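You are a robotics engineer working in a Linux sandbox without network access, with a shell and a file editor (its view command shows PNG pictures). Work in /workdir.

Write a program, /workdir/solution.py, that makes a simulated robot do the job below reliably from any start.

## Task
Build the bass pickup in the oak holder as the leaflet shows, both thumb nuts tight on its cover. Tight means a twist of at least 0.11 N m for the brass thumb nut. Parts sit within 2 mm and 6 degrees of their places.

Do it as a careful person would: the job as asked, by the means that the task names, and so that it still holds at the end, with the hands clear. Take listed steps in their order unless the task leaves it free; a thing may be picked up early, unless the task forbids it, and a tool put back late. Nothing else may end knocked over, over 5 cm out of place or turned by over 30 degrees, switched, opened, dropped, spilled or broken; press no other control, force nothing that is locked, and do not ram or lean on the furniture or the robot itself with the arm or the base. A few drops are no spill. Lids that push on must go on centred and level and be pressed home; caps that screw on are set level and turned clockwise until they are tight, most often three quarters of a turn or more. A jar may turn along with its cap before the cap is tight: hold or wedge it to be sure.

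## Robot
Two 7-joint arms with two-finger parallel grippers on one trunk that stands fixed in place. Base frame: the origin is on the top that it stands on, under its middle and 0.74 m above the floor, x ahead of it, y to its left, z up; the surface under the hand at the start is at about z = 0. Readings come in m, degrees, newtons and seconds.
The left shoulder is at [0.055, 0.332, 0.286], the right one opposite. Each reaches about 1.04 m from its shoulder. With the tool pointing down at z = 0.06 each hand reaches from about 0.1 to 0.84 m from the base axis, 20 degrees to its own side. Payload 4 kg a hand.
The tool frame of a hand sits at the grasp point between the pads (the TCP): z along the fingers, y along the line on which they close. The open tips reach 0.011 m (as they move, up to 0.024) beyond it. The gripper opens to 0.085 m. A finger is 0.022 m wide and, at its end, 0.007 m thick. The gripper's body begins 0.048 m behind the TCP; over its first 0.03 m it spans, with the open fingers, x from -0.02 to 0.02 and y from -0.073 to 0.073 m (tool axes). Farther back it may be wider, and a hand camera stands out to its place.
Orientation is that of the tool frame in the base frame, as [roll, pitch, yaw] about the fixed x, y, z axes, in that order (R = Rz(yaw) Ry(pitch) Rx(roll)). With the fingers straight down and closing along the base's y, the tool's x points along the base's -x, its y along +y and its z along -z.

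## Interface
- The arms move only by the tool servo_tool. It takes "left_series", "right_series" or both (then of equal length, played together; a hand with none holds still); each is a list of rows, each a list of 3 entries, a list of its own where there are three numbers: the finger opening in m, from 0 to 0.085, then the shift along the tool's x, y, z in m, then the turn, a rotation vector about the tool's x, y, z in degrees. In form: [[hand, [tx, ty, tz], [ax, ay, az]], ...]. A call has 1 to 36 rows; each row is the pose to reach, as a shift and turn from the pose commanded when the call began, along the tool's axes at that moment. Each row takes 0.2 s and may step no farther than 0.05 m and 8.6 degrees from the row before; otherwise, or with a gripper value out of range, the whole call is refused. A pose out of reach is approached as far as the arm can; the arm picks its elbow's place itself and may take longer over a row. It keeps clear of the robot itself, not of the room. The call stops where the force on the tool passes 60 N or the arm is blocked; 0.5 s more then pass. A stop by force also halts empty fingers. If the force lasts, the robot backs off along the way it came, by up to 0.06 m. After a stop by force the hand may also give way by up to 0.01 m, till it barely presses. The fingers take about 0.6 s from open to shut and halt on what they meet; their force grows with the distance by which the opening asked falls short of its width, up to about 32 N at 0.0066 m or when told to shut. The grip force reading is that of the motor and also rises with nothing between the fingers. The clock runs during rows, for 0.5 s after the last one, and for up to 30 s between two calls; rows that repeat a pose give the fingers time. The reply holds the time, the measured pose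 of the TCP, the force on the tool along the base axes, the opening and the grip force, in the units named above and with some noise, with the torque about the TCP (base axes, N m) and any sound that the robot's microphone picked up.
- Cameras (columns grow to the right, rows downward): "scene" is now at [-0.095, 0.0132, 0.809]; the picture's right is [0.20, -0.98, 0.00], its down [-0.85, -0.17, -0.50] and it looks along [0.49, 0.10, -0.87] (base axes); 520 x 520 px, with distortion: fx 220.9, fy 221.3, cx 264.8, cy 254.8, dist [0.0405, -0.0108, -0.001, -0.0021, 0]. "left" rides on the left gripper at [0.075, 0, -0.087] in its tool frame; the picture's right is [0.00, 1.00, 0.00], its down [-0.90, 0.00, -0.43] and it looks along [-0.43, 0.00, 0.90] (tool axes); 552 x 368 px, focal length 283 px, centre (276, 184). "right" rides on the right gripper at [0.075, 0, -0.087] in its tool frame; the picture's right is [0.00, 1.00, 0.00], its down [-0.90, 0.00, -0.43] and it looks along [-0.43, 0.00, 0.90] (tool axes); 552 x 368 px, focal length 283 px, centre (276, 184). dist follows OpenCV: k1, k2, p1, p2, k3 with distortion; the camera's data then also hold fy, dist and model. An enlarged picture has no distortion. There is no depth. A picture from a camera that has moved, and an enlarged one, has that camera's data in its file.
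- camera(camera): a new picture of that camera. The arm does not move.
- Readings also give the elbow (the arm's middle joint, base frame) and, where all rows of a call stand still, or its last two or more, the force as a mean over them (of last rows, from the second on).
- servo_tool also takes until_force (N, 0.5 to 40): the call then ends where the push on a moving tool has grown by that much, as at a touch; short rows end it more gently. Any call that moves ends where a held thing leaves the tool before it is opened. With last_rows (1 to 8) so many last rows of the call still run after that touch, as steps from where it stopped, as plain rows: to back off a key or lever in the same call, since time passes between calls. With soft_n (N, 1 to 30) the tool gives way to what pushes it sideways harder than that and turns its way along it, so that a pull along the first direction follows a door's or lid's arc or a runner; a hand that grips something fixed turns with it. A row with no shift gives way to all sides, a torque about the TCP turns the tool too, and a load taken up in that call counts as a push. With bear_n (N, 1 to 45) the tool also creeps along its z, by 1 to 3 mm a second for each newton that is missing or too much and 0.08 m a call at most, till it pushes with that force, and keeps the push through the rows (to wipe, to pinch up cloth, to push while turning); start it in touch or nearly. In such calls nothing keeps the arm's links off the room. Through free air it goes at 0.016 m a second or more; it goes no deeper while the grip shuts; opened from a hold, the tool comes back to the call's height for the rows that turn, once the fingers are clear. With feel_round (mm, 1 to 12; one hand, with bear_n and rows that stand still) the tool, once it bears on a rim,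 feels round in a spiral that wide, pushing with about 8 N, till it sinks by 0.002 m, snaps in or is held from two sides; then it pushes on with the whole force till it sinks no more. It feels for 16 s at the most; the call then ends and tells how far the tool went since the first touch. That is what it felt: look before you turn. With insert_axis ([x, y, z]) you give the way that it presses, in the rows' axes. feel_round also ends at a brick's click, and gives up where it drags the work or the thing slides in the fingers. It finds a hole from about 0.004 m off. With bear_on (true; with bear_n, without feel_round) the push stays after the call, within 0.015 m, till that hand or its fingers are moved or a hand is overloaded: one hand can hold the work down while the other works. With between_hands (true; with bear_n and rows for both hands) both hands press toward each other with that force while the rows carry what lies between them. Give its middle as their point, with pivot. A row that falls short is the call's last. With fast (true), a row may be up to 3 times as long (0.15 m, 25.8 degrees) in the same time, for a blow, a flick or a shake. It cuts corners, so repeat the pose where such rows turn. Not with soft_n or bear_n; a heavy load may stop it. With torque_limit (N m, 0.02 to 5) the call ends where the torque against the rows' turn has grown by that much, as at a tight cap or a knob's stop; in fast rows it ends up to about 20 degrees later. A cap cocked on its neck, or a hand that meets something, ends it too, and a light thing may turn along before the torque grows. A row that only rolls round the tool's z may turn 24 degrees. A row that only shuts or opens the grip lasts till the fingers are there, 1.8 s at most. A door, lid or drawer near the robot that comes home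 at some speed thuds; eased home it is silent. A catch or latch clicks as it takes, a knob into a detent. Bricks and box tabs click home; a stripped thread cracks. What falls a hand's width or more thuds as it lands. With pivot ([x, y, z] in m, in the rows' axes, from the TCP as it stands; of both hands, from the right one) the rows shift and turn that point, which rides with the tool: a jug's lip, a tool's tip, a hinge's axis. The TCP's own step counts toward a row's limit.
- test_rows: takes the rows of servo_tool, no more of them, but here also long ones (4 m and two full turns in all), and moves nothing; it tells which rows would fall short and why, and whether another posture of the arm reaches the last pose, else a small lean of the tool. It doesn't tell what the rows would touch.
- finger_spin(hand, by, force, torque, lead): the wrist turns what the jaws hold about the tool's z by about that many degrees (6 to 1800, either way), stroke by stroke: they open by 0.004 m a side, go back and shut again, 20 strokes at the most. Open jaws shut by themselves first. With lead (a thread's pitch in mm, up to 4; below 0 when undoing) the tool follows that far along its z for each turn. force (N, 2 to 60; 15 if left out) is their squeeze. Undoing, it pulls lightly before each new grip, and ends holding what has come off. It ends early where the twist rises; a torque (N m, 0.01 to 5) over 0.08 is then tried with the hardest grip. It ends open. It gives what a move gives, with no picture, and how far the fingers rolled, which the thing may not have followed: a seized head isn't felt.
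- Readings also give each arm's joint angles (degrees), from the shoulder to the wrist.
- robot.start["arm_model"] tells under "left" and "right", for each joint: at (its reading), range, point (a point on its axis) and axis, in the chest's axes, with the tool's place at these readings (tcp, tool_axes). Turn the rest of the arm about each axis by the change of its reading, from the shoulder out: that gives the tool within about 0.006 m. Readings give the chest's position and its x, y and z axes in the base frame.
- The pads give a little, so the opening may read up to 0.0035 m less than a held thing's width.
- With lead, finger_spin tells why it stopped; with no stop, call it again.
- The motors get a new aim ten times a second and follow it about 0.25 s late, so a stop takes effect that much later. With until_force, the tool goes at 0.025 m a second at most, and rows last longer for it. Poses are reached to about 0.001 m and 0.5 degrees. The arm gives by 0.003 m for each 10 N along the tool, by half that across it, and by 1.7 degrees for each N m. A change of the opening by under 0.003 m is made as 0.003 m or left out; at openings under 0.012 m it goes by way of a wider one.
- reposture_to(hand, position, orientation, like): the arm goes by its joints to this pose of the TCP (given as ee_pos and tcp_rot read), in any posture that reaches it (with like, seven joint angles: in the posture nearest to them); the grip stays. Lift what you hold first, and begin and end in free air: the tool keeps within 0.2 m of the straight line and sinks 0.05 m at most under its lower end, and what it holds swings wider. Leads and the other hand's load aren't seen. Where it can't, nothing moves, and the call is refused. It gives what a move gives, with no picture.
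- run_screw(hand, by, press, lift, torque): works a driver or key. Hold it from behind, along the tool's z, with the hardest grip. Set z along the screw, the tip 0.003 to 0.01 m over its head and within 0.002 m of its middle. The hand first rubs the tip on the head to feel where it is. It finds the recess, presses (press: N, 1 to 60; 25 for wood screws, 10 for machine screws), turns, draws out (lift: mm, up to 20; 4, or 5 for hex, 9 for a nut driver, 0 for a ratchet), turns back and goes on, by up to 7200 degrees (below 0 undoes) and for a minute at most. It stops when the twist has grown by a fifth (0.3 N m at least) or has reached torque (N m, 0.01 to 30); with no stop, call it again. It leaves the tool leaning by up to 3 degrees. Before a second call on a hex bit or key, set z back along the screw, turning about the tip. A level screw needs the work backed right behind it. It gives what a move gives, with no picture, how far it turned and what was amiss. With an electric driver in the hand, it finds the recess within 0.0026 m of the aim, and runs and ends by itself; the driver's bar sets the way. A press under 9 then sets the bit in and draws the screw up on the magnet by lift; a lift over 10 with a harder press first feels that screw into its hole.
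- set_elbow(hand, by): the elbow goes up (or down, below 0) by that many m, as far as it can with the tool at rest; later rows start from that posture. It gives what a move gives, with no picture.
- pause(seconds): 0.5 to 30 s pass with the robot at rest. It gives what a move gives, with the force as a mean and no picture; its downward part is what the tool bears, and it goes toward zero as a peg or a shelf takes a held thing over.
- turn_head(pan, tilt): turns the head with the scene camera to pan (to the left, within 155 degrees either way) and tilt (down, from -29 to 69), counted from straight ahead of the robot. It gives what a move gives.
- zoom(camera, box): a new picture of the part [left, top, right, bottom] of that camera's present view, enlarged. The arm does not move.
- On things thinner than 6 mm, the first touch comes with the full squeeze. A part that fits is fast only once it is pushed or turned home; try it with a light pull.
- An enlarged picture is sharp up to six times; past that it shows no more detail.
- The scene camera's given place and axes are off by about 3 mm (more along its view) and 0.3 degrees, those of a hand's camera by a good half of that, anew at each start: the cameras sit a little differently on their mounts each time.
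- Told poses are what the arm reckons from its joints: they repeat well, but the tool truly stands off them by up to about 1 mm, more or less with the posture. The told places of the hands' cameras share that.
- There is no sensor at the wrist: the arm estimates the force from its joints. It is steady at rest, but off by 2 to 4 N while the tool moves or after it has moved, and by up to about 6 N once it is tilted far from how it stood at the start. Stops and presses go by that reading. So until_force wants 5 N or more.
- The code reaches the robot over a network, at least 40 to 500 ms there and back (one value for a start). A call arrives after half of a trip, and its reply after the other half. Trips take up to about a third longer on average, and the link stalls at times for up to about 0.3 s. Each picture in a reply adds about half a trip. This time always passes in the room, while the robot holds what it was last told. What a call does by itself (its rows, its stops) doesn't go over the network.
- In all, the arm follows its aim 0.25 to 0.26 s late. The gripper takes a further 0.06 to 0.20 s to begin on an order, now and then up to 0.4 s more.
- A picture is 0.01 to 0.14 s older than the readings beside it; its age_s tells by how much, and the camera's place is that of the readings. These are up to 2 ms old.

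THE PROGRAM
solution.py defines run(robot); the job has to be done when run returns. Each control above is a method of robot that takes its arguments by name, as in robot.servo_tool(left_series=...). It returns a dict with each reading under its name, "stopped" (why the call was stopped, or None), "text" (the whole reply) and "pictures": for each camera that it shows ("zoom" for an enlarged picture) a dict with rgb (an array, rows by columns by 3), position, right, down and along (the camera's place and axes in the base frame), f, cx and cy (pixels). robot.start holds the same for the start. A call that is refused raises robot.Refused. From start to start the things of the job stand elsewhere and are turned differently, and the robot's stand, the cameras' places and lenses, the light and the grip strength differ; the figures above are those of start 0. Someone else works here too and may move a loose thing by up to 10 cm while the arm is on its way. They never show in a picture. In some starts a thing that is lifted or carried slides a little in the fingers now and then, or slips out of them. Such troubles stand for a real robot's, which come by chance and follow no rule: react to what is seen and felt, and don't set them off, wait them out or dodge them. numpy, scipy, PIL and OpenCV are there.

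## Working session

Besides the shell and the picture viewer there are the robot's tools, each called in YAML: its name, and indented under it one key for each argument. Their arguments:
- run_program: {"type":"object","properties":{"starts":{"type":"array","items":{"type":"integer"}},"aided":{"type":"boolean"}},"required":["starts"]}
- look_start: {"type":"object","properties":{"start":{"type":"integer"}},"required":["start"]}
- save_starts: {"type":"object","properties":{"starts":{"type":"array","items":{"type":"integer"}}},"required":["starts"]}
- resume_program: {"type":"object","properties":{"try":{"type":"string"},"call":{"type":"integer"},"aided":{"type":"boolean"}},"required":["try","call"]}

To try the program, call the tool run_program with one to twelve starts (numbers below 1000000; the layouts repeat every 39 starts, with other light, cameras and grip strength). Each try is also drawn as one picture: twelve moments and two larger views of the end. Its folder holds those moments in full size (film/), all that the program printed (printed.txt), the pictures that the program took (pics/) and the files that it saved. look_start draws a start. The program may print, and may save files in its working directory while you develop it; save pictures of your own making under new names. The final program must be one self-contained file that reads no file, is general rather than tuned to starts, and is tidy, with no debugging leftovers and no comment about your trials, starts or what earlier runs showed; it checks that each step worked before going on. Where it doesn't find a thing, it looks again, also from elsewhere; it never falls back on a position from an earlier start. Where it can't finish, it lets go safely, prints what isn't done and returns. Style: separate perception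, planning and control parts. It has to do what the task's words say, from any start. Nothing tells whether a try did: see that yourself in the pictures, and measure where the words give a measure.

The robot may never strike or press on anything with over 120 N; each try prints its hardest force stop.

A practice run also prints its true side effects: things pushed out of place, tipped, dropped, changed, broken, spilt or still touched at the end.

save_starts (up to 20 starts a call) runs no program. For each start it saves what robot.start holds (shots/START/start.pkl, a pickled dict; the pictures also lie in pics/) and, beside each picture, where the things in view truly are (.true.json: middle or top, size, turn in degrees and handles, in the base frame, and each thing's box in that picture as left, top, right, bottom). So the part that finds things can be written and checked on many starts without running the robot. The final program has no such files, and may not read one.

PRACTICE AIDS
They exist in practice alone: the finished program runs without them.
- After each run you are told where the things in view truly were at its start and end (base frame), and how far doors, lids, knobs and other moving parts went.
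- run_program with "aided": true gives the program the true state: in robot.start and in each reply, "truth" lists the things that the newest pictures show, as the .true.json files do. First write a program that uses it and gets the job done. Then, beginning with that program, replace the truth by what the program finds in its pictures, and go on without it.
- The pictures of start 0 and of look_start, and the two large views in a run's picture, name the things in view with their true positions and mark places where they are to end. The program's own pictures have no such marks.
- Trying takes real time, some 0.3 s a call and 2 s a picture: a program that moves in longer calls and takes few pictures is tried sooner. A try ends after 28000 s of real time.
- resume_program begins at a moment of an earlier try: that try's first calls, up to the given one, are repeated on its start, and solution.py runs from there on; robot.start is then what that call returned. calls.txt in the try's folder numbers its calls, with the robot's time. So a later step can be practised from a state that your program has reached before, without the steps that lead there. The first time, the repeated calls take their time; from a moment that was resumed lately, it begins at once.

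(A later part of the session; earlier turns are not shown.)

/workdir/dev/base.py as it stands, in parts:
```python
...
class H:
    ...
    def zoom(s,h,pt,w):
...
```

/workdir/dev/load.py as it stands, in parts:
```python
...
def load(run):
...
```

```bash
cd /workdir; ls; ls dev runs; head -c 6000 runs/008_start0/printed.txt
```

```text
dev
pics
runs
shots
solution.py
start0
dev:
base.py
load.py
meas.py
rec.py
sheet.py

runs:
003_start0
004_start0
005_start0
006_start0
007_start0
008_start0
OK {'position': [0.62, 0.05, 0.08], 'orientation': [180, 0, 180]} 2.7 [0.6019, 0.0592, 0.1099] [29.8, 61.5, -18.2, 43.3, 16.2, 77.5, 138.1] [0.383, -0.152, 0.488] None []
OK {'position': [0.3, -0.12, 0.02], 'orientation': [180, 0, 180]} 1.3 [0.601, 0.0586, 0.1099] [29.9, 60.8, -18.1, 44.7, 16.5, 76.4, 137.3] [0.381, -0.153, 0.4929] stopped (right hand): the force on the tool passed its limit at 60 N (the readings are from after the stop); the commanded pose is now the measured one ['stops so far: 1, the hardest at 60 N', 'stopped (right hand): the force on the tool passed its limit at 60 N (the readings are from after the stop); the commanded pose is now the measured one']
OK {'position': [0.3, -0.12, 0.04], 'orientation': [180, 0, 180]} 4.6 [0.3003, -0.12, 0.0402] [26.4, 32.9, -19.6, 129.3, 29.3, 22.0, 109.8] [0.2659, -0.235, 0.64] None ['stops so far: 1, the hardest at 60 N']
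OK {'position': [0.3, -0.12, 0.07], 'orientation': [180, 0, 180]} 1.3 [0.3003, -0.1199, 0.0699] [21.1, 29.1, -26.3, 127.9, 27.1, 28.4, 111.5] [0.251, -0.2629, 0.6551] None ['stops so far: 1, the hardest at 60 N']
OK {'position': [0.334, 0.077, 0.05], 'orientation': [180, 0, 180]} 2.3 [0.3343, 0.077, 0.0496] [45.3, 44.2, -17.0, 95.8, 17.5, 42.9, 109.1] [0.269, -0.127, 0.5891] None ['stops so far: 1, the hardest at 60 N']
OK {'position': [0.334, 0.077, 0.08], 'orientation': [180, 0, 90]} 3.4 [0.3337, 0.077, 0.0799] [78.8, 43.4, 36.9, 96.3, -31.7, 51.1, 61.0] [0.1232, -0.0453, 0.589] None ['stops so far: 1, the hardest at 60 N']
OK {'position': [0.15, -0.55, 0.4], 'orientation': [180, 0, 150]} 5.7 [0.15, -0.5499, 0.4001] [42.1, -42.4, 45.6, 99.7, 30.7, 109.9, 156.3] [-0.1431, -0.5229, 0.6] None ['stops so far: 1, the hardest at 60 N']
OK {'position': [0.45, 0.25, 0.15], 'orientation': [180, 0, 180], 'like': [60, 60, 80, 90, -60, 80, -170]} 2.9 [0.2662, 0.3142, 0.3544] [-38.7, -19.6, -8.9, 115.5, -21.4, 84.5, -138.3] [-0.054, 0.2451, 0.6821] stopped (left hand): the arm was blocked (forearm on something outside); the commanded pose is now the measured one ['the left forearm leant on something, up to 99 N', 'hardest press of base, trunk or arm so far: 79 N', 'stops so far: 2, the hardest at 60 N', 'stopped (left hand): the arm was blocked (forearm on something outside); the commanded pose is now the measured one']
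OK {'position': [0.45, 0.25, 0.15], 'orientation': [180, 0, 180], 'like': [0, 30, 0, 90, 0, 60, 170]} 3.7 [0.2762, 0.3213, 0.3446] [-34.5, -16.9, -8.7, 115.1, -18.8, 81.7, -116.2] [-0.0441, 0.265, 0.6879] stopped (left hand): the arm was blocked (forearm on something outside); the commanded pose is now the measured one ['the left forearm leant on something, up to 48 N', 'hardest press of base, trunk or arm so far: 79 N', 'stops so far: 3, the hardest at 60 N', 'stopped (left hand): the arm was blocked (forearm on something outside); the commanded pose is now the measured one']
OK {'position': [0.45, 0.3, 0.15], 'orientation': [180, 0, 90]} 1.2 [0.2799, 0.3232, 0.342] [-34.2, -16.2, -9.0, 115.1, -18.5, 80.9, -115.7] [-0.0409, 0.2681, 0.69] stopped (left hand): the arm was blocked; the commanded pose is now the measured one ['the left forearm leant on something, up to 35 N', 'hardest press of base, trunk or arm so far: 79 N', 'stops so far: 4, the hardest at 60 N', 'stopped (left hand): the arm was blocked; the commanded pose is now the measured one']
go left [0.45 0.36 0.12] err [-27.   -5.2  34. ] [ 8.8  2.9 17.8] None [0.7, 1.5, -0.3] 0.0 26.0 [-133.9, -108.3, -31.1, 121.1, -72.9, 117.4, -175.2]
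    ['left hand out of reach, approached as far as the arm can: row 15 (row 15: joint 6, 7 at its end (1 is at the shoulder); short by 0.011 m and 5.0 degrees)', 'hardest press of base, trunk or arm so far: 79 N', 'stops so far: 4, the hardest at 60 N']
go left [0.45 0.39 0.12] err [-17.1  -7.8  33.5] [ 8.9  3.  17.9] None [-0.4, 1.2, -0.2] 0.0 25.6 [-134.3, -105.1, -37.5, 121.1, -74.7, 110.6, -174.3]
    ['hardest press of base, trunk or arm so far: 79 N', 'stops so far: 4, the hardest at 60 N']
go left [0.45 0.45 0.12] err [ -0.4 -21.6  30.6] [ 8.9  3.  17.9] stopped in row 27 (left hand): the force on the tool changed by as much as was asked; the commanded pose now lies on the row's line, as far along as the tool got [-0.1, 1.9, 0.2] 0.0 26.0 [-135.8, -99.1, -48.1, 120.0, -77.3, 99.1, -172.6]
    ['hardest press of base, trunk or arm so far: 79 N', 'stops so far: 4, the hardest at 60 N', "stopped in row 27 (left hand): the force on the tool changed by as much as was asked; the commanded pose now lies on the row's line, as far along as the tool got"]
[0.45307182 0.4405457  0.1300759 ] [[-0.30972259 -0.93985052  0.14405875]
 [-0.79439736  0.33903713  0.50397089]
 [-0.52249856  0.04165128 -0.85162223]]
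go left [0.45 0.3  0.15] err [ -2.3 108.4   1.1] [ 7.6  2.5 15. ] None [-0.3, 3.4, 0.2] 0.0 25.8 [-143.1, -109.1, -31.7, 118.9, -79.2, 117.3, -175.3]
    ['left hand out of reach, approached as far as the arm can: row 1 (row 1: joint 6, 7 at its end (1 is at the shoulder); short by 0.012 m and 2.0 degrees)', 'hardest press of base, trunk or arm so far: 79 N', 'stops so far: 4, the hardest at 60 N']
OK {'position': [0.4, 0.25, 0.85], 'orientation': [0, 90, 0], 'like': [0, -30, 0, 80, 0, 40, 90]} 14.6 [0.4043, 0.2398, 0.818] [9.3, -26.0, -19.7, 81.2, 41.4, 50.0, 114.2] [-0.1229, 0.3661, 0.663] stopped (left hand): the arm was blocked (upper arm on something outside); the commanded pose is now the measured one ['the left upper arm leant on something, up to 52 N', 'hardest press of base, trunk or arm so far: 79 N', 'stops so far: 5, the hardest at 60 N', 'stopped (left hand): the arm was blocked (upper arm on something outside); the commanded pose is now the measured one']
real time 25 cpu 1
```

```bash
cd /workdir; cat dev/base.py dev/rec.py dev/load.py dev/meas.py dev/sheet.py; cat /tmp/k.py /tmp/ortho.py
```

```text
import numpy as np, pickle
from scipy.spatial.transform import Rotation as Rot
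def rpy(a): return Rot.from_euler('xyz',a,degrees=True).as_matrix()
def down(yaw=0,tilt=0):
    return Rot.from_euler('z',yaw,degrees=True).as_matrix()@np.diag([-1.,1,-1])@Rot.from_euler('y',tilt,degrees=True).as_matrix()
CAM=np.array([0.075,0,-0.087])
class H:
    def __init__(s,robot):
        s.r=robot; s.last=robot.start; s.gap={'left':0.085,'right':0.085}; s.log=[]; s.cmd={h:s.pose(h) for h in('left','right')}
    def pose(s,h): return np.array(s.last[h+'_ee_pos']),rpy(s.last[h+'_tcp_rot'])
    def go(s,h,p,R=None,gap=None,step=0.04,hold=0,**kw):
        p0,R0=s.cmd[h]
        if R is None:R=R0
        if gap is not None: s.gap[h]=gap
        t=R0.T@(np.array(p)-p0); w=Rot.from_matrix(R0.T@R).as_rotvec(degrees=True)
        n=int(max(1,np.ceil(np.linalg.norm(t)/step),np.ceil(np.linalg.norm(w)/8)))
        rows=[[s.gap[h],list(map(float,t*i/n)),list(map(float,w*i/n))] for i in range(1,n+1)]
        rows+=rows[-1:]*hold
        s.last=s.r.servo_tool(**{h+'_series':rows},**kw)
        p1,R1=s.pose(h); s.cmd[h]=(np.array(p),R) if not s.last['stopped'] else (p1,R1)
        print('go',h,np.round(p,4),'err',np.round((p1-p)*1000,1),np.round(Rot.from_matrix(R.T@R1).as_rotvec(degrees=True),1),s.last['stopped'],s.last[h+'_force'],s.last[h+'_finger_gap'],s.last[h+'_gripper_force'],s.last[h+'_joint angles'])
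        extra=[l for l in s.last['text'].split('\n') if not l.startswith(('left_','right_','chest','head','time','left joints','right joints'))]
        if extra: print('   ',extra)
        return s.last
    def cam(s,h):
        r=s.r.camera(camera=h); s.pic=r['pictures'][h]; return s.pic
    def zoom(s,h,pt,w):
        p,R=s.pose(h); c=p+R@CAM
        A=R@np.array([[0,1,0],[-.9025,0,-.4306],[-.4306,0,.9025]]).T
        q=A.T@(np.array(pt)-c); u=276+283.2*q[0]/q[2]; v=184+283.2*q[1]/q[2]
        hw=min(276,max(46,283.2*w/2/q[2])); hh=hw*2/3
        u=np.clip(u,hw,552-hw); v=np.clip(v,hh,368-hh)
        r=s.r.zoom(camera=h,box=[float(x) for x in (u-hw,v-hh,u+hw,v+hh)])
        return r['pictures']['zoom']


# ---- development recorder (not part of the final program) ----
import pickle as _pk, time as _tm, traceback as _tb
import cv2 as _cv
class _Rec:
    def __init__(s, robot):
        s._r = robot; s.start = robot.start; s.Refused = robot.Refused; s.n = 0
        s.f = open('rec.pkl', 'wb'); s.t0 = _tm.time(); s._put('start', {}, robot.start)
    def _put(s, name, kw, r):
        r = dict(r); pics = {}
        for k, p in r.get('pictures', {}).items():
            p = dict(p); p['rgb'] = _cv.imencode('.jpg', p['rgb'][..., ::-1], [1, 97, _cv.IMWRITE_JPEG_SAMPLING_FACTOR, _cv.IMWRITE_JPEG_SAMPLING_FACTOR_444])[1].tobytes(); pics[k] = p
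        r['pictures'] = pics
        _pk.dump((s.n, name, kw, r, _tm.time() - s.t0), s.f); s.f.flush()
    def note(s, name, **kw):
        _pk.dump((s.n, 'note:' + name, kw, {'pictures': {}}, _tm.time() - s.t0), s.f); s.f.flush()
    def __getattr__(s, name):
        fn = getattr(s._r, name)
        def call(**kw):
            try:
                r = fn(**kw)
            except s.Refused as e:
                s.note('refused', call=name, why=str(e)); raise
            s.n += 1; s._put(name, kw, r)
            return r
        return call
_run = run
def run(robot):
    global REC
    REC = _Rec(robot)
    try:
        _run(REC)
    except Exception:
        print(_tb.format_exc())
    print('real time', round(_tm.time() - REC.t0), 'cpu', round(_tm.process_time()))
import pickle,cv2,numpy as np,glob
def load(run):
    if isinstance(run,int) or str(run).isdigit(): run=glob.glob('/workdir/runs/%03d_*'%int(run))[0]
    fn=glob.glob(run+'/**/rec.pkl',recursive=True)[0]
    out=[]
    with open(fn,'rb') as f:
        while True:
            try: out.append(pickle.load(f))
            except Exception: break
    return out
def pic(r,k=None):
    p=dict(r['pictures'][k] if k else list(r['pictures'].values())[0])
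    p['rgb']=np.ascontiguousarray(cv2.imdecode(np.frombuffer(p['rgb'],np.uint8),1)[...,::-1]); return p
import sys; sys.path.insert(0,'/workdir/dev')
from load import *
from scipy.spatial.transform import Rotation as Rot
from scipy.optimize import least_squares
from scipy import ndimage as ndi
def rz(a): a=np.radians(a); return np.array([[np.cos(a),-np.sin(a),0],[np.sin(a),np.cos(a),0],[0,0,1]])
class V:
    def __init__(s,p):
        s.p=p; s.im=cv2.GaussianBlur(np.sqrt(p['rgb'].astype('f4')+4),(0,0),0.8); s.A=np.array([p['right'],p['down'],p['along']]).T; s.A=Rot.from_matrix(s.A).as_matrix(); s.c=np.array(p['position'])
    def proj(s,P,cal):
        A=s.A@Rot.from_rotvec(cal[3:],degrees=True).as_matrix(); c=s.c+s.A@cal[:3]/1000
        q=(P-c)@A; return np.stack([s.p['cx']+s.p['f']*q[...,0]/q[...,2],s.p['cy']+s.p['f']*q[...,1]/q[...,2]],-1)
    def ortho(s,cal,c,yaw,z,L,W,res=0.2):
        a=np.arange(-L/2,L/2,res)+res/2;b=-(np.arange(-W/2,W/2,res)+res/2);A,B=np.meshgrid(a,b)
        P=(np.stack([A,B,A*0+z],-1)@rz(yaw).T+[c[0],c[1],0])/1000; uv=s.proj(P,cal).astype('f4')-.5
        return cv2.remap(s.p['rgb'],uv[...,0],uv[...,1],1)
def seg(a,b,n=12):
    a,b=np.array(a,float),np.array(b,float);t=(np.arange(n)+.5)/n; d=(b-a)/np.linalg.norm(b-a)
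    return np.c_[a+t[:,None]*(b-a),np.tile(d,(n,1))]
def circ(x,y,z,r,n=16,a0=0,a1=360):
    t=np.radians(a0+(a1-a0)*(np.arange(n)+.5)/n); return np.c_[x+r*np.cos(t),y+r*np.sin(t),t*0+z,-np.sin(t),np.cos(t),t*0]
def fit(groups,par,free,radii=(2.5,1.2,.6,.4,.4),draw=None):
    # groups: list of (views, modelfn(par)->Nx6 in world mm)
    calk=['cx','cy','cz','ax','ay','az']
    def cal(p): return np.array([p[k] for k in calk])
    for rad in radii:
        obs=[]
        for gi,(views,fn) in enumerate(groups):
            M=fn(par)
            for v in views:
                uv=v.proj(M[:,:3]/1000,cal(par)); t=v.proj((M[:,:3]+M[:,3:]*.1)/1000,cal(par))-uv
                t/=np.linalg.norm(t,axis=1)[:,None]; n=np.c_[t[:,1],-t[:,0]]
                sc=v.p['f']/np.linalg.norm(M[:,:3]/1000-v.c,axis=1).mean()/1000; R=max(2.5,rad*sc); d=np.arange(-R-1,R+1.01,.5)
                S=uv[:,None]+d[None,:,None]*n[:,None]-.5
                pr=sum(cv2.remap(v.im,(S[...,0]+k*t[:,:1]).astype('f4'),(S[...,1]+k*t[:,1:]).astype('f4'),1) for k in(-2,0,2))/3
                g=np.linalg.norm(pr[:,2:]-pr[:,:-2],axis=2); d=d[1:-1]; i=g[:,1:-1].argmax(1)+1; j=np.arange(len(i))
                a,b,c=g[j,i-1],g[j,i],g[j,i+1]; off=d[i]+.25*(a-c)/np.minimum(a-2*b+c,-1e-6)
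                ok=(b>0.2)&(b>=a)&(b>=c)&(uv[:,0]>R+3)&(uv[:,0]<549-R)&(uv[:,1]>R+3)&(uv[:,1]<365-R)
                obs.append((gi,v,ok,uv+off[:,None]*n,n,sc))
        def res(x):
            p=dict(par);p.update(zip(free,x)); Ms=[fn(p) for _,fn in groups]
            return np.concatenate([(((v.proj(Ms[gi][:,:3]/1000,cal(p))-e)*n).sum(1)/sc)[ok] for gi,v,ok,e,n,sc in obs])
        r=least_squares(res,[par[k] for k in free],loss='cauchy',f_scale=rad/4,max_nfev=25); par.update(zip(free,r.x))
    print({k:round(float(par[k]),2) for k in free},'med',np.median(abs(r.fun)).round(3),len(r.fun))
    if draw:
        ims=[]
        for gi,v,ok,e,n,sc in obs:
            im=np.clip((v.p['rgb']/255.)**.7*255,0,255).astype('u1')
            for u in v.proj(groups[gi][1](par)[:,:3]/1000,cal(par)):
                if abs(u).max()<2000: cv2.circle(im,tuple(((u-.5)*16).astype(int).tolist()),16,(0,255,0),-1,cv2.LINE_AA,4)
            ims.append(im)
        while len(ims)%3: ims.append(ims[0]*0)
        cv2.imwrite(draw,np.vstack([np.hstack(ims[i:i+3]) for i in range(0,len(ims),3)])[...,::-1])
    return par
def place(M,x,y,a): R=rz(a); return np.c_[M[:,:3]@R.T+[x,y,0],M[:,3:]@R.T]
def views(run):
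    out={};key=None
    for n,name,kw,r,t in load(run):
        if name=='note:view': key=tuple(kw['c'][:2])
        if name=='zoom' and key: out.setdefault(key,[]).append(V(pic(r)))
    return out
import sys,glob,cv2,numpy as np,os
# usage: sheet.py out cols scale files...
out,cols,sc=sys.argv[1],int(sys.argv[2]),float(sys.argv[3])
ims=[]
for f in sys.argv[4:]:
    im=cv2.imread(f)
    if im is None: continue
    im=cv2.resize(im,(int(552*sc),int(368*sc)),interpolation=cv2.INTER_AREA if sc<1 else cv2.INTER_CUBIC)
    cv2.putText(im,os.path.basename(f)[:-4],(3,14),0,0.5,(0,255,255),1); ims.append(im)
while len(ims)%cols: ims.append(ims[0]*0)
cv2.imwrite(out,np.vstack([np.hstack(ims[i:i+cols]) for i in range(0,len(ims),cols)]))
import sys; sys.path.insert(0,'/workdir/dev')
from load import *
from base import *
def fk(m,q,chest):
    R=np.eye(3);t=np.array(chest,float);J=[];P=[]
    for p,a,d in zip(m['point'],m['axis'],np.radians(np.array(q)-m['at'])):
        a=np.array(a)/np.linalg.norm(a);p=np.array(p);P.append(R@p+t);J.append(R@a)
        Q=Rot.from_rotvec(a*d).as_matrix();t=t+R@(p-Q@p);R=R@Q
    tcp=R@m['tcp']+t
    return tcp,R@np.array(m['tool_axes']).T,np.array([np.r_[np.cross(a,tcp-p),a] for a,p in zip(J,P)]).T,np.array(P)
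for run in (5,6):
    L=load(run);st=L[0][3];m=st['arm_model']['right'];prev=st
    for n,name,kw,r,t in L[1:]:
        if name not in('servo_tool','reposture_to'):continue
        q=np.array(r['right_joint angles']);p,R,J,P=fk(m,q,st['chest position'])
        e=(p-r['right_ee_pos'])*1000; er=Rot.from_matrix(R.T@rpy(r['right_tcp_rot'])).as_rotvec(degrees=True)
        q0=np.array(prev['right_joint angles']); 
        if name=='servo_tool' and abs(q-q0).max()>15:
            p0,R0,_,_=fk(m,q0,st['chest position']);w=Rot.from_matrix(R@R0.T).as_rotvec();qq=q0.copy()
            for i in range(1,41):
                pp,RR,JJ,PP=fk(m,qq,st['chest position'])
                d=np.r_[p0+(p-p0)*i/40-pp,Rot.from_matrix(Rot.from_rotvec(w*i/40).as_matrix()@R0@RR.T).as_rotvec()]
                qq=qq+np.degrees(np.linalg.pinv(JJ)@d)
            print(n,len(kw['right_series']),e.round(1),er.round(1),'q0',q0.round(0),'q',q.round(0),'diff',(q-qq).round(0),'elb',((P[3]-fk(m,qq,st['chest position'])[3][3])*1000).round(0))
        prev=r
import pickle,numpy as np,cv2,sys
def ortho(p,z=0,res=0.003):
    xs=np.arange(0.85,-0.15,-res); ys=np.arange(1.05,-0.55,-res)
    X,Y=np.meshgrid(xs,ys,indexing='ij'); P=np.stack([X,Y,X*0+z],-1)-p['position']
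    a=P@p['right'];b=P@p['down'];c=P@p['along']; c=np.maximum(c,1e-3);x=a/c;y=b/c
    if 'dist' in p:
        k1,k2,p1,p2,k3=p['dist'];r=x*x+y*y;g=1+k1*r+k2*r*r+k3*r**3
        x,y=x*g+2*p1*x*y+p2*(r+2*x*x),y*g+p1*(r+2*y*y)+2*p2*x*y
    im=cv2.remap(p['rgb'],(p['cx']+p['f']*x-.5).astype('f4'),(p['cy']+p.get('fy',p['f'])*y-.5).astype('f4'),cv2.INTER_LINEAR)
    for y in np.arange(-0.5,1.01,0.1):
        u=int((1.05-y)/res); cv2.line(im,(u,0),(u,6),(255,255,0)); cv2.putText(im,'%.0f'%(y*10),(u-5,18),0,0.35,(255,255,0))
    for x in np.arange(-0.1,0.81,0.1):
        v=int((0.85-x)/res); cv2.line(im,(0,v),(6,v),(255,255,0)); cv2.putText(im,'%.0f'%(x*10),(8,v+3),0,0.35,(255,255,0))
    return im
ims=[]
for s in [0,2,4,8,14,17,19,20,27,28,29,34]:
    d=pickle.load(open(f'shots/{s}/start.pkl','rb'))
    im=ortho(d['pictures']['scene']); cv2.putText(im,str(s),(480,320),0,0.7,(255,255,0),2);ims.append(im)
    print(s,{k:v for k,v in d['pictures']['scene'].items() if k in('position','f','cx','cy','dist','model')},d['pictures']['scene']['rgb'].shape,d['pictures']['left']['f'],d['pictures']['right']['f'],d['pictures']['left']['rgb'].shape,d['left_joint angles'],d['chest position'])
cv2.imwrite('/tmp/a.png',np.vstack([np.hstack(ims[r*3:r*3+3]) for r in range(4)])[...,::-1])
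from scipy.spatial.transform import Rotation as Rot
for s in range(39):
    d=pickle.load(open(f'shots/{s}/start.pkl','rb'))
    o=[]
    for h in ['left','right']:
        R=Rot.from_euler('xyz',d[h+'_tcp_rot'],degrees=True).as_matrix();p=d['pictures'][h]
        o+=[np.round(R.T@(p['position']-d[h+'_ee_pos']),4),np.round(R.T@p['along'],3),p['f'],p['cx'],p['cy'],'dist' in p,d[h+'_tcp_rot']]
    print(s,*o)
```

View /workdir/start0/pics/000_scene.png

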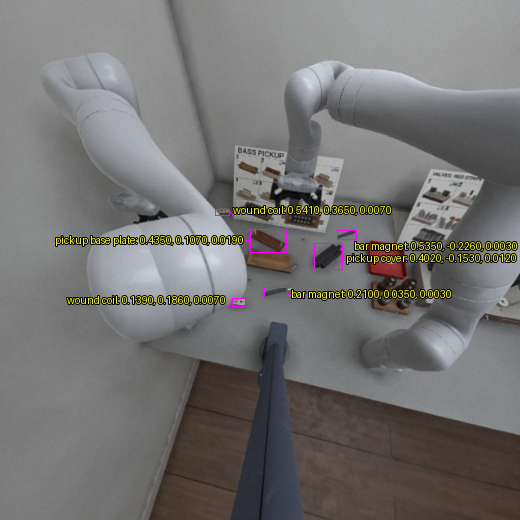

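```bash
cd /workdir; ls runs/008_start0 runs/008_start0/pics runs/008_start0/film; python3 - <<'E'
import cv2,glob,numpy as np
fs=sorted(glob.glob('runs/008_start0/pics/*scene.png')+glob.glob('runs/008_start0/pics/*zoom.png'))
print(fs)
ims=[cv2.resize(cv2.imread(f),(420,420)) for f in fs]
while len(ims)%3: ims.append(ims[0]*0)
cv2.imwrite('/tmp/a.png',np.vstack([np.hstack(ims[i:i+3]) for i in range(0,len(ims),3)]))
E
```

```text
runs/008_start0:
calls.txt
film
film.png
pics
printed.txt
rec.pkl
solution.py

runs/008_start0/film:
00_0s.png
01_9s.png
02_21s.png
03_28s.png
04_34s.png
05_57s.png
06_59s.png
07_64s.png
08_69s.png
09_72s.png
10_77s.png
11_77s.png

runs/008_start0/pics:
000_left.json
000_left.png
000_right.json
000_right.png
000_scene.json
000_scene.png
024_scene.json
024_scene.png
026_scene.json
026_scene.png
028_scene.json
028_scene.png
030_scene.json
030_scene.png
032_scene.json
032_scene.png
034_scene.json
034_scene.png
036_scene.json
036_scene.png
037_zoom.json
037_zoom.png
['runs/008_start0/pics/000_scene.png', 'runs/008_start0/pics/024_scene.png', 'runs/008_start0/pics/026_scene.png', 'runs/008_start0/pics/028_scene.png', 'runs/008_start0/pics/030_scene.png', 'runs/008_start0/pics/032_scene.png', 'runs/008_start0/pics/034_scene.png', 'runs/008_start0/pics/036_scene.png', 'runs/008_start0/pics/037_zoom.png']
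```

View /tmp/a.png

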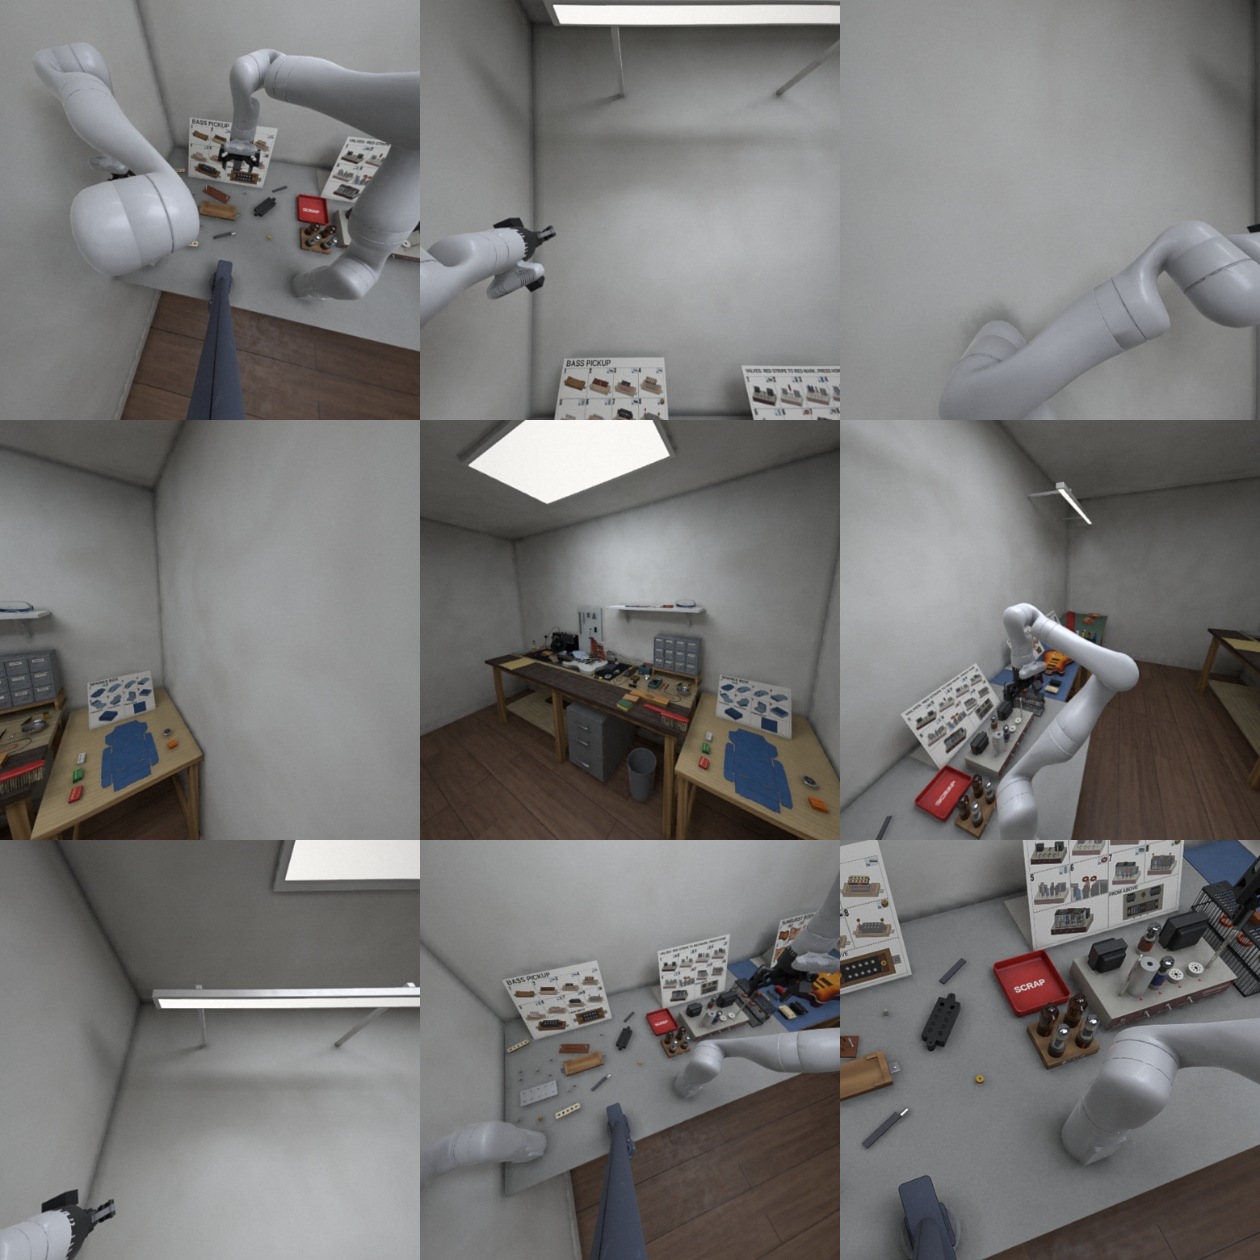

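```bash
cd /workdir
python3 - <<'E'
import pickle,numpy as np
np.set_printoptions(precision=4,suppress=True,linewidth=160)
from scipy.spatial.transform import Rotation as Rot
d=pickle.load(open('shots/0/start.pkl','rb'))
print(d.keys())
print(d['arm_model'])
for h in ['left','right']:
    m=d['arm_model'][h]
    R=np.eye(3);t=np.zeros(3)
    for p,a,dq in zip(m['point'],m['axis'],-np.radians(m['at'])):
        a=np.array(a)/np.linalg.norm(a);p=np.array(p);print(R@p+t,R@a)
        Q=Rot.from_rotvec(a*dq).as_matrix();t=t+R@(p-Q@p);R=R@Q
    print(R@m['tcp']+t,'\n',R@np.array(m['tool_axes']).T)
for s in range(39):
    d=pickle.load(open(f'shots/{s}/start.pkl','rb'))
    print(s,d['left_ee_pos'],np.round(d['left_joint angles']).astype(int),d['right_ee_pos'],np.round(d['right_joint angles']).astype(int),d['head pan, tilt'])
E
```

```text
dict_keys(['stopped', 'text', 'time', 'left_ee_pos', 'left_tcp_rot', 'left_force', 'left_ft_torque', 'left_finger_gap', 'left_gripper_force', 'left_joint angles', 'left_elbow', 'right_ee_pos', 'right_tcp_rot', 'right_force', 'right_ft_torque', 'right_finger_gap', 'right_gripper_force', 'right_joint angles', 'right_elbow', 'chest position', 'chest axes', 'head pan, tilt', 'pictures', 'arm_model'])
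{'left': {'at': [-70.42, -34.57, -31.29, 117.61, -17.12, 92.77, -137.08], 'range': [[-175.0, 175.0], [-126.0, 126.0], [-175.0, 175.0], [2.0, 145.0], [-175.0, 175.0], [-117.0, 117.0], [-175.0, 175.0]], 'point': [[0.06, 0.33, -0.1283], [0.0549, 0.3318, 0.0], [0.0089, 0.2215, 0.1733], [-0.0269, 0.1046, 0.3446], [0.1297, 0.2422, 0.3528], [0.2072, 0.3142, 0.3578], [0.2072, 0.3141, 0.1904]], 'axis': [[0.0, 0.0, -1.0], [-0.9422, 0.3351, 0.0], [-0.1901, -0.5346, 0.8234], [-0.6619, 0.6893, 0.2947], [0.7306, 0.6811, 0.048], [-0.6819, 0.7315, 0.0006], [-0.0007, 0.0002, -1.0]], 'slides': [False, False, False, False, False, False, False], 'tcp': [0.2071, 0.3141, 0.0483], 'tool_axes': [[-1.0, -0.0012, 0.0007], [-0.0012, 1.0, 0.0002], [-0.0007, 0.0002, -1.0]]}, 'right': {'at': [46.89, 23.04, -1.17, 80.58, 0.45, 76.37, 132.0], 'range': [[-175.0, 175.0], [-126.0, 126.0], [-175.0, 175.0], [2.0, 145.0], [-175.0, 175.0], [-117.0, 117.0], [-175.0, 175.0]], 'point': [[0.06, -0.33, -0.1283], [0.0639, -0.3337, 0.0], [0.1248, -0.2779, 0.1936], [0.1764, -0.2136, 0.3873], [0.307, -0.0586, 0.3383], [0.3756, 0.0181, 0.3134], [0.3755, 0.0183, 0.1459]], 'axis': [[0.0, 0.0, 1.0], [-0.73, 0.6835, 0.0], [-0.2674, -0.2856, -0.9203], [-0.7427, 0.6696, 0.008], [-0.6494, -0.7231, 0.2353], [-0.744, 0.6682, 0.0003], [0.0, -0.0004, 1.0]], 'slides': [False, False, False, False, False, False, False], 'tcp': [0.3755, 0.0184, 0.0039], 'tool_axes': [[-1.0, -0.0013, 0.0], [-0.0013, 1.0, 0.0004], [0.0, 0.0004, -1.0]]}}
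[ 0.06    0.33   -0.1283] [ 0.  0. -1.]
[0.06   0.3354 0.    ] [-0.  1.  0.]
[0.0601 0.3418 0.2104] [-0. -0.  1.]
[0.06   0.3354 0.4208] [-0.0001  1.      0.    ]
[0.0599 0.329  0.6293] [0.0001 0.     1.    ]
[0.06   0.3288 0.7352] [0. 1. 0.]
[0.06   0.3286 0.9026] [ 0.0001 -0.      1.    ]
[0.0601 0.3287 1.0447] 
 [[-1.      0.      0.0001]
 [-0.     -1.     -0.    ]
 [ 0.0001 -0.      1.    ]]
[ 0.06   -0.33   -0.1283] [0. 0. 1.]
[ 0.06   -0.3354 -0.    ] [0.0001 1.     0.    ]
[ 0.06   -0.3417  0.2104] [ 0.0001 -0.     -1.    ]
[ 0.0599 -0.3354  0.4208] [ 0.0001  1.     -0.    ]
[ 0.0599 -0.329   0.6292] [ 0.0001  0.     -1.    ]
[ 0.0599 -0.3288  0.7351] [ 0.0001  1.     -0.    ]
[ 0.0599 -0.3286  0.9026] [ 0. -0. -1.]
[ 0.0599 -0.3287  1.0446] 
 [[-1.     -0.0002 -0.    ]
 [ 0.0002 -1.      0.    ]
 [-0.      0.      1.    ]]
0 [0.2071, 0.3142, 0.3342] [ -70  -35  -31  118  -17   93 -137] [0.3754, 0.0186, 0.2896] [ 47  23  -1  81   0  76 132] [11.5, 60.3]
1 [0.3057, 0.343, 0.315] [ -98  -28  -59  111  -24   85 -135] [0.3737, 0.0427, 0.2466] [ 46  27  -6  82   3  71 128] [5.7, 61.5]
2 [0.2872, 0.3592, 0.3337] [ -89  -24  -51  110  -18   86 -139] [0.3759, -0.0068, 0.2963] [ 45  20   0  83   0  76 134] [5.9, 60.8]
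3 [0.4283, 0.4625, 0.2617] [  23   19   57  100  -17   70 -141] [0.3735, 0.0451, 0.3457] [ 52  24   4  68  -2  88 132] [17.7, 63.4]
4 [0.3857, 0.4948, 0.3355] [   1    8   33   94   -4   80 -148] [0.3702, 0.0647, 0.3286] [ 52  27   0  68   0  86 129] [40.2, 52.2]
5 [0.2057, 0.3151, 0.2871] [ -70  -34  -34  126  -18   84 -138] [0.3732, 0.0467, 0.3412] [ 50  25   1  69   0  87 130] [13.9, 64.3]
6 [0.4307, 0.4556, 0.2507] [   9   16   36  101  -10   66 -150] [0.3753, 0.0255, 0.3241] [ 52  23   6  75  -2  83 134] [28.2, 58.9]
7 [0.3911, 0.5503, 0.3507] [  -8   12   34   86   -7   83 -139] [0.3759, 0.02, 0.2549] [ 48  24   0  85   0  71 132] [23.4, 63.8]
8 [0.0616, 0.6769, 0.2493] [-83   9   8 108  -1  63 -89] [0.3715, 0.0611, 0.2538] [ 52  28   1  79   0  73 129] [43.4, 55.1]
9 [0.4247, 0.1758, 0.2812] [ -2  16 -32  95   9  71 148] [0.4113, -0.2067, 0.3489] [-30  18 -66  88  16  84 143] [5.5, 64.7]
10 [0.2368, 0.292, 0.2994] [ -64  -29  -41  120  -19   83 -150] [0.3758, 0.0141, 0.2622] [ 46  24  -1  85   1  72 132] [4.5, 61.7]
11 [0.3543, 0.5, 0.3504] [  -8    4   24   95   -2   82 -148] [0.3758, 0.0217, 0.3367] [ 51  22   5  73  -2  85 134] [39.3, 65.5]
12 [0.3536, 0.5183, 0.351] [ -10    5   26   94   -2   82 -144] [0.3747, 0.0324, 0.2847] [ 49  24   0  79   0  76 131] [37.0, 58.1]
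13 [0.2867, 0.3595, 0.3075] [ -98  -28  -54  114  -23   84 -131] [0.3745, 0.0362, 0.2703] [ 47  26  -4  80   2  74 129] [11.1, 63.5]
14 [0.529, 0.3372, 0.2579] [  30   29   49   86  -22   75 -159] [0.4553, -0.0631, 0.244] [ 20  28 -22  84  11  70 137] [5.0, 63.0]
15 [0.3094, 0.3407, 0.3073] [ -98  -28  -60  112  -24   84 -136] [0.3743, 0.0382, 0.2811] [ 50  25   1  79   0  76 131] [6.4, 62.2]
16 [0.3987, 0.3702, 0.3446] [  55   42  116   97  -38  101 -121] [0.376, -0.0121, 0.3195] [ 44  19  -2  81   1  80 134] [15.7, 58.0]
17 [0.3976, 0.371, 0.3065] [  41    6   54  102   -5   74 -166] [0.4553, -0.0641, 0.287] [ 23  25 -18  79   8  77 140] [-2.0, 65.2]
18 [0.2807, 0.3641, 0.3287] [ -93  -26  -50  111  -20   86 -133] [0.3731, 0.0507, 0.3451] [ 52  25   3  67  -2  88 131] [19.0, 64.6]
19 [0.38, 0.3882, 0.3286] [   4    2   15  100   -1   78 -169] [0.4561, -0.0569, 0.2613] [ 20  27 -22  81  10  73 137] [8.6, 58.0]
20 [0.4195, 0.4657, 0.2955] [  22   15   56   97  -13   75 -144] [0.373, 0.0474, 0.2943] [ 50  26   0  76   0  79 130] [28.3, 67.0]
21 [0.4308, 0.3312, 0.2404] [-128  -45  -83  104  -45   86 -127] [0.374, -0.0394, 0.3071] [ 37  17  -7  86   2  77 135] [18.0, 65.8]
22 [0.3242, 0.3264, 0.3492] [ -92  -23  -62  103  -20   88 -147] [0.3758, 0.0176, 0.3025] [ 49  22   2  79  -1  78 133] [7.7, 59.7]
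23 [0.4575, 0.5068, 0.2898] [   2   20   37   88  -12   76 -143] [0.3757, 0.0137, 0.2714] [ 47  23   0  84   0  73 133] [29.3, 57.4]
24 [0.2234, 0.3029, 0.3072] [ -71  -34  -38  121  -20   87 -140] [0.3717, 0.0582, 0.3018] [ 53  26   3  73  -1  81 130] [10.7, 63.6]
25 [0.2831, 0.3618, 0.2975] [ -98  -28  -54  116  -23   82 -129] [0.3743, 0.0356, 0.3158] [ 49  24   0  74   0  82 131] [9.6, 64.6]
26 [0.3978, 0.4552, 0.2914] [  31   13   64  102  -12   73 -144] [0.3761, 0.0088, 0.2827] [ 47  22   0  83   0  75 133] [35.8, 62.0]
27 [0.0687, 0.8056, 0.3107] [-70  24  30  77 -12  82 -80] [0.3763, 0.0089, 0.3292] [ 49  21   4  76  -1  83 134] [48.5, 60.8]
28 [0.3881, 0.2469, 0.317] [-23   7 -42  99   5  76 160] [0.5357, -0.0901, 0.2496] [ 12  36 -28  71  16  77 141] [2.8, 63.1]
29 [0.4441, 0.5361, 0.2866] [  -8   20   29   88  -10   74 -142] [0.4526, 0.0811, 0.2937] [ 49  37   6  56  -3  87 136] [31.0, 62.0]
30 [0.4068, 0.2142, 0.3235] [ -5  10 -28  94   5  78 157] [0.3718, -0.0574, 0.3335] [ 31  15 -14  85   4  81 136] [12.8, 61.7]
31 [0.4329, 0.329, 0.2641] [  55   22   75  104  -22   72 -154] [0.4594, -0.0164, 0.2415] [ 35  30  -6  78   3  72 140] [5.1, 62.3]
32 [0.3677, 0.4507, 0.3508] [   0    2   23   96   -1   82 -157] [0.3728, 0.0486, 0.2471] [ 50  28  -1  82   0  71 129] [21.2, 61.2]
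33 [0.4663, 0.522, 0.3084] [   6   23   47   83  -17   81 -138] [0.3712, 0.0569, 0.2794] [ 51  27   0  76   0  77 129] [38.0, 57.5]
34 [0.4724, 0.2685, 0.2535] [ -9  20 -23  95   8  67 164] [0.4961, -0.2224, 0.2928] [-24  33 -64  83  29  82 140] [5.9, 68.8]
35 [0.4151, 0.4697, 0.2829] [  22   16   56   99  -14   72 -143] [0.3737, 0.0413, 0.3022] [ 49  25   0  75   0  80 130] [22.3, 58.3]
36 [0.4036, 0.3642, 0.2542] [-129  -39  -82  106  -39   82 -124] [0.3743, -0.0392, 0.3481] [ 44  16   2  80   0  84 138] [6.2, 63.6]
37 [0.3638, 0.4039, 0.3505] [ -10    0    3   98    0   82 -166] [0.3752, 0.0239, 0.2812] [ 46  24  -2  81   1  75 131] [13.4, 63.7]
38 [0.4291, 0.4572, 0.2915] [  22   16   54   96  -13   74 -146] [0.3754, 0.0222, 0.2981] [ 51  23   4  79  -2  78 134] [14.5, 62.7]
```

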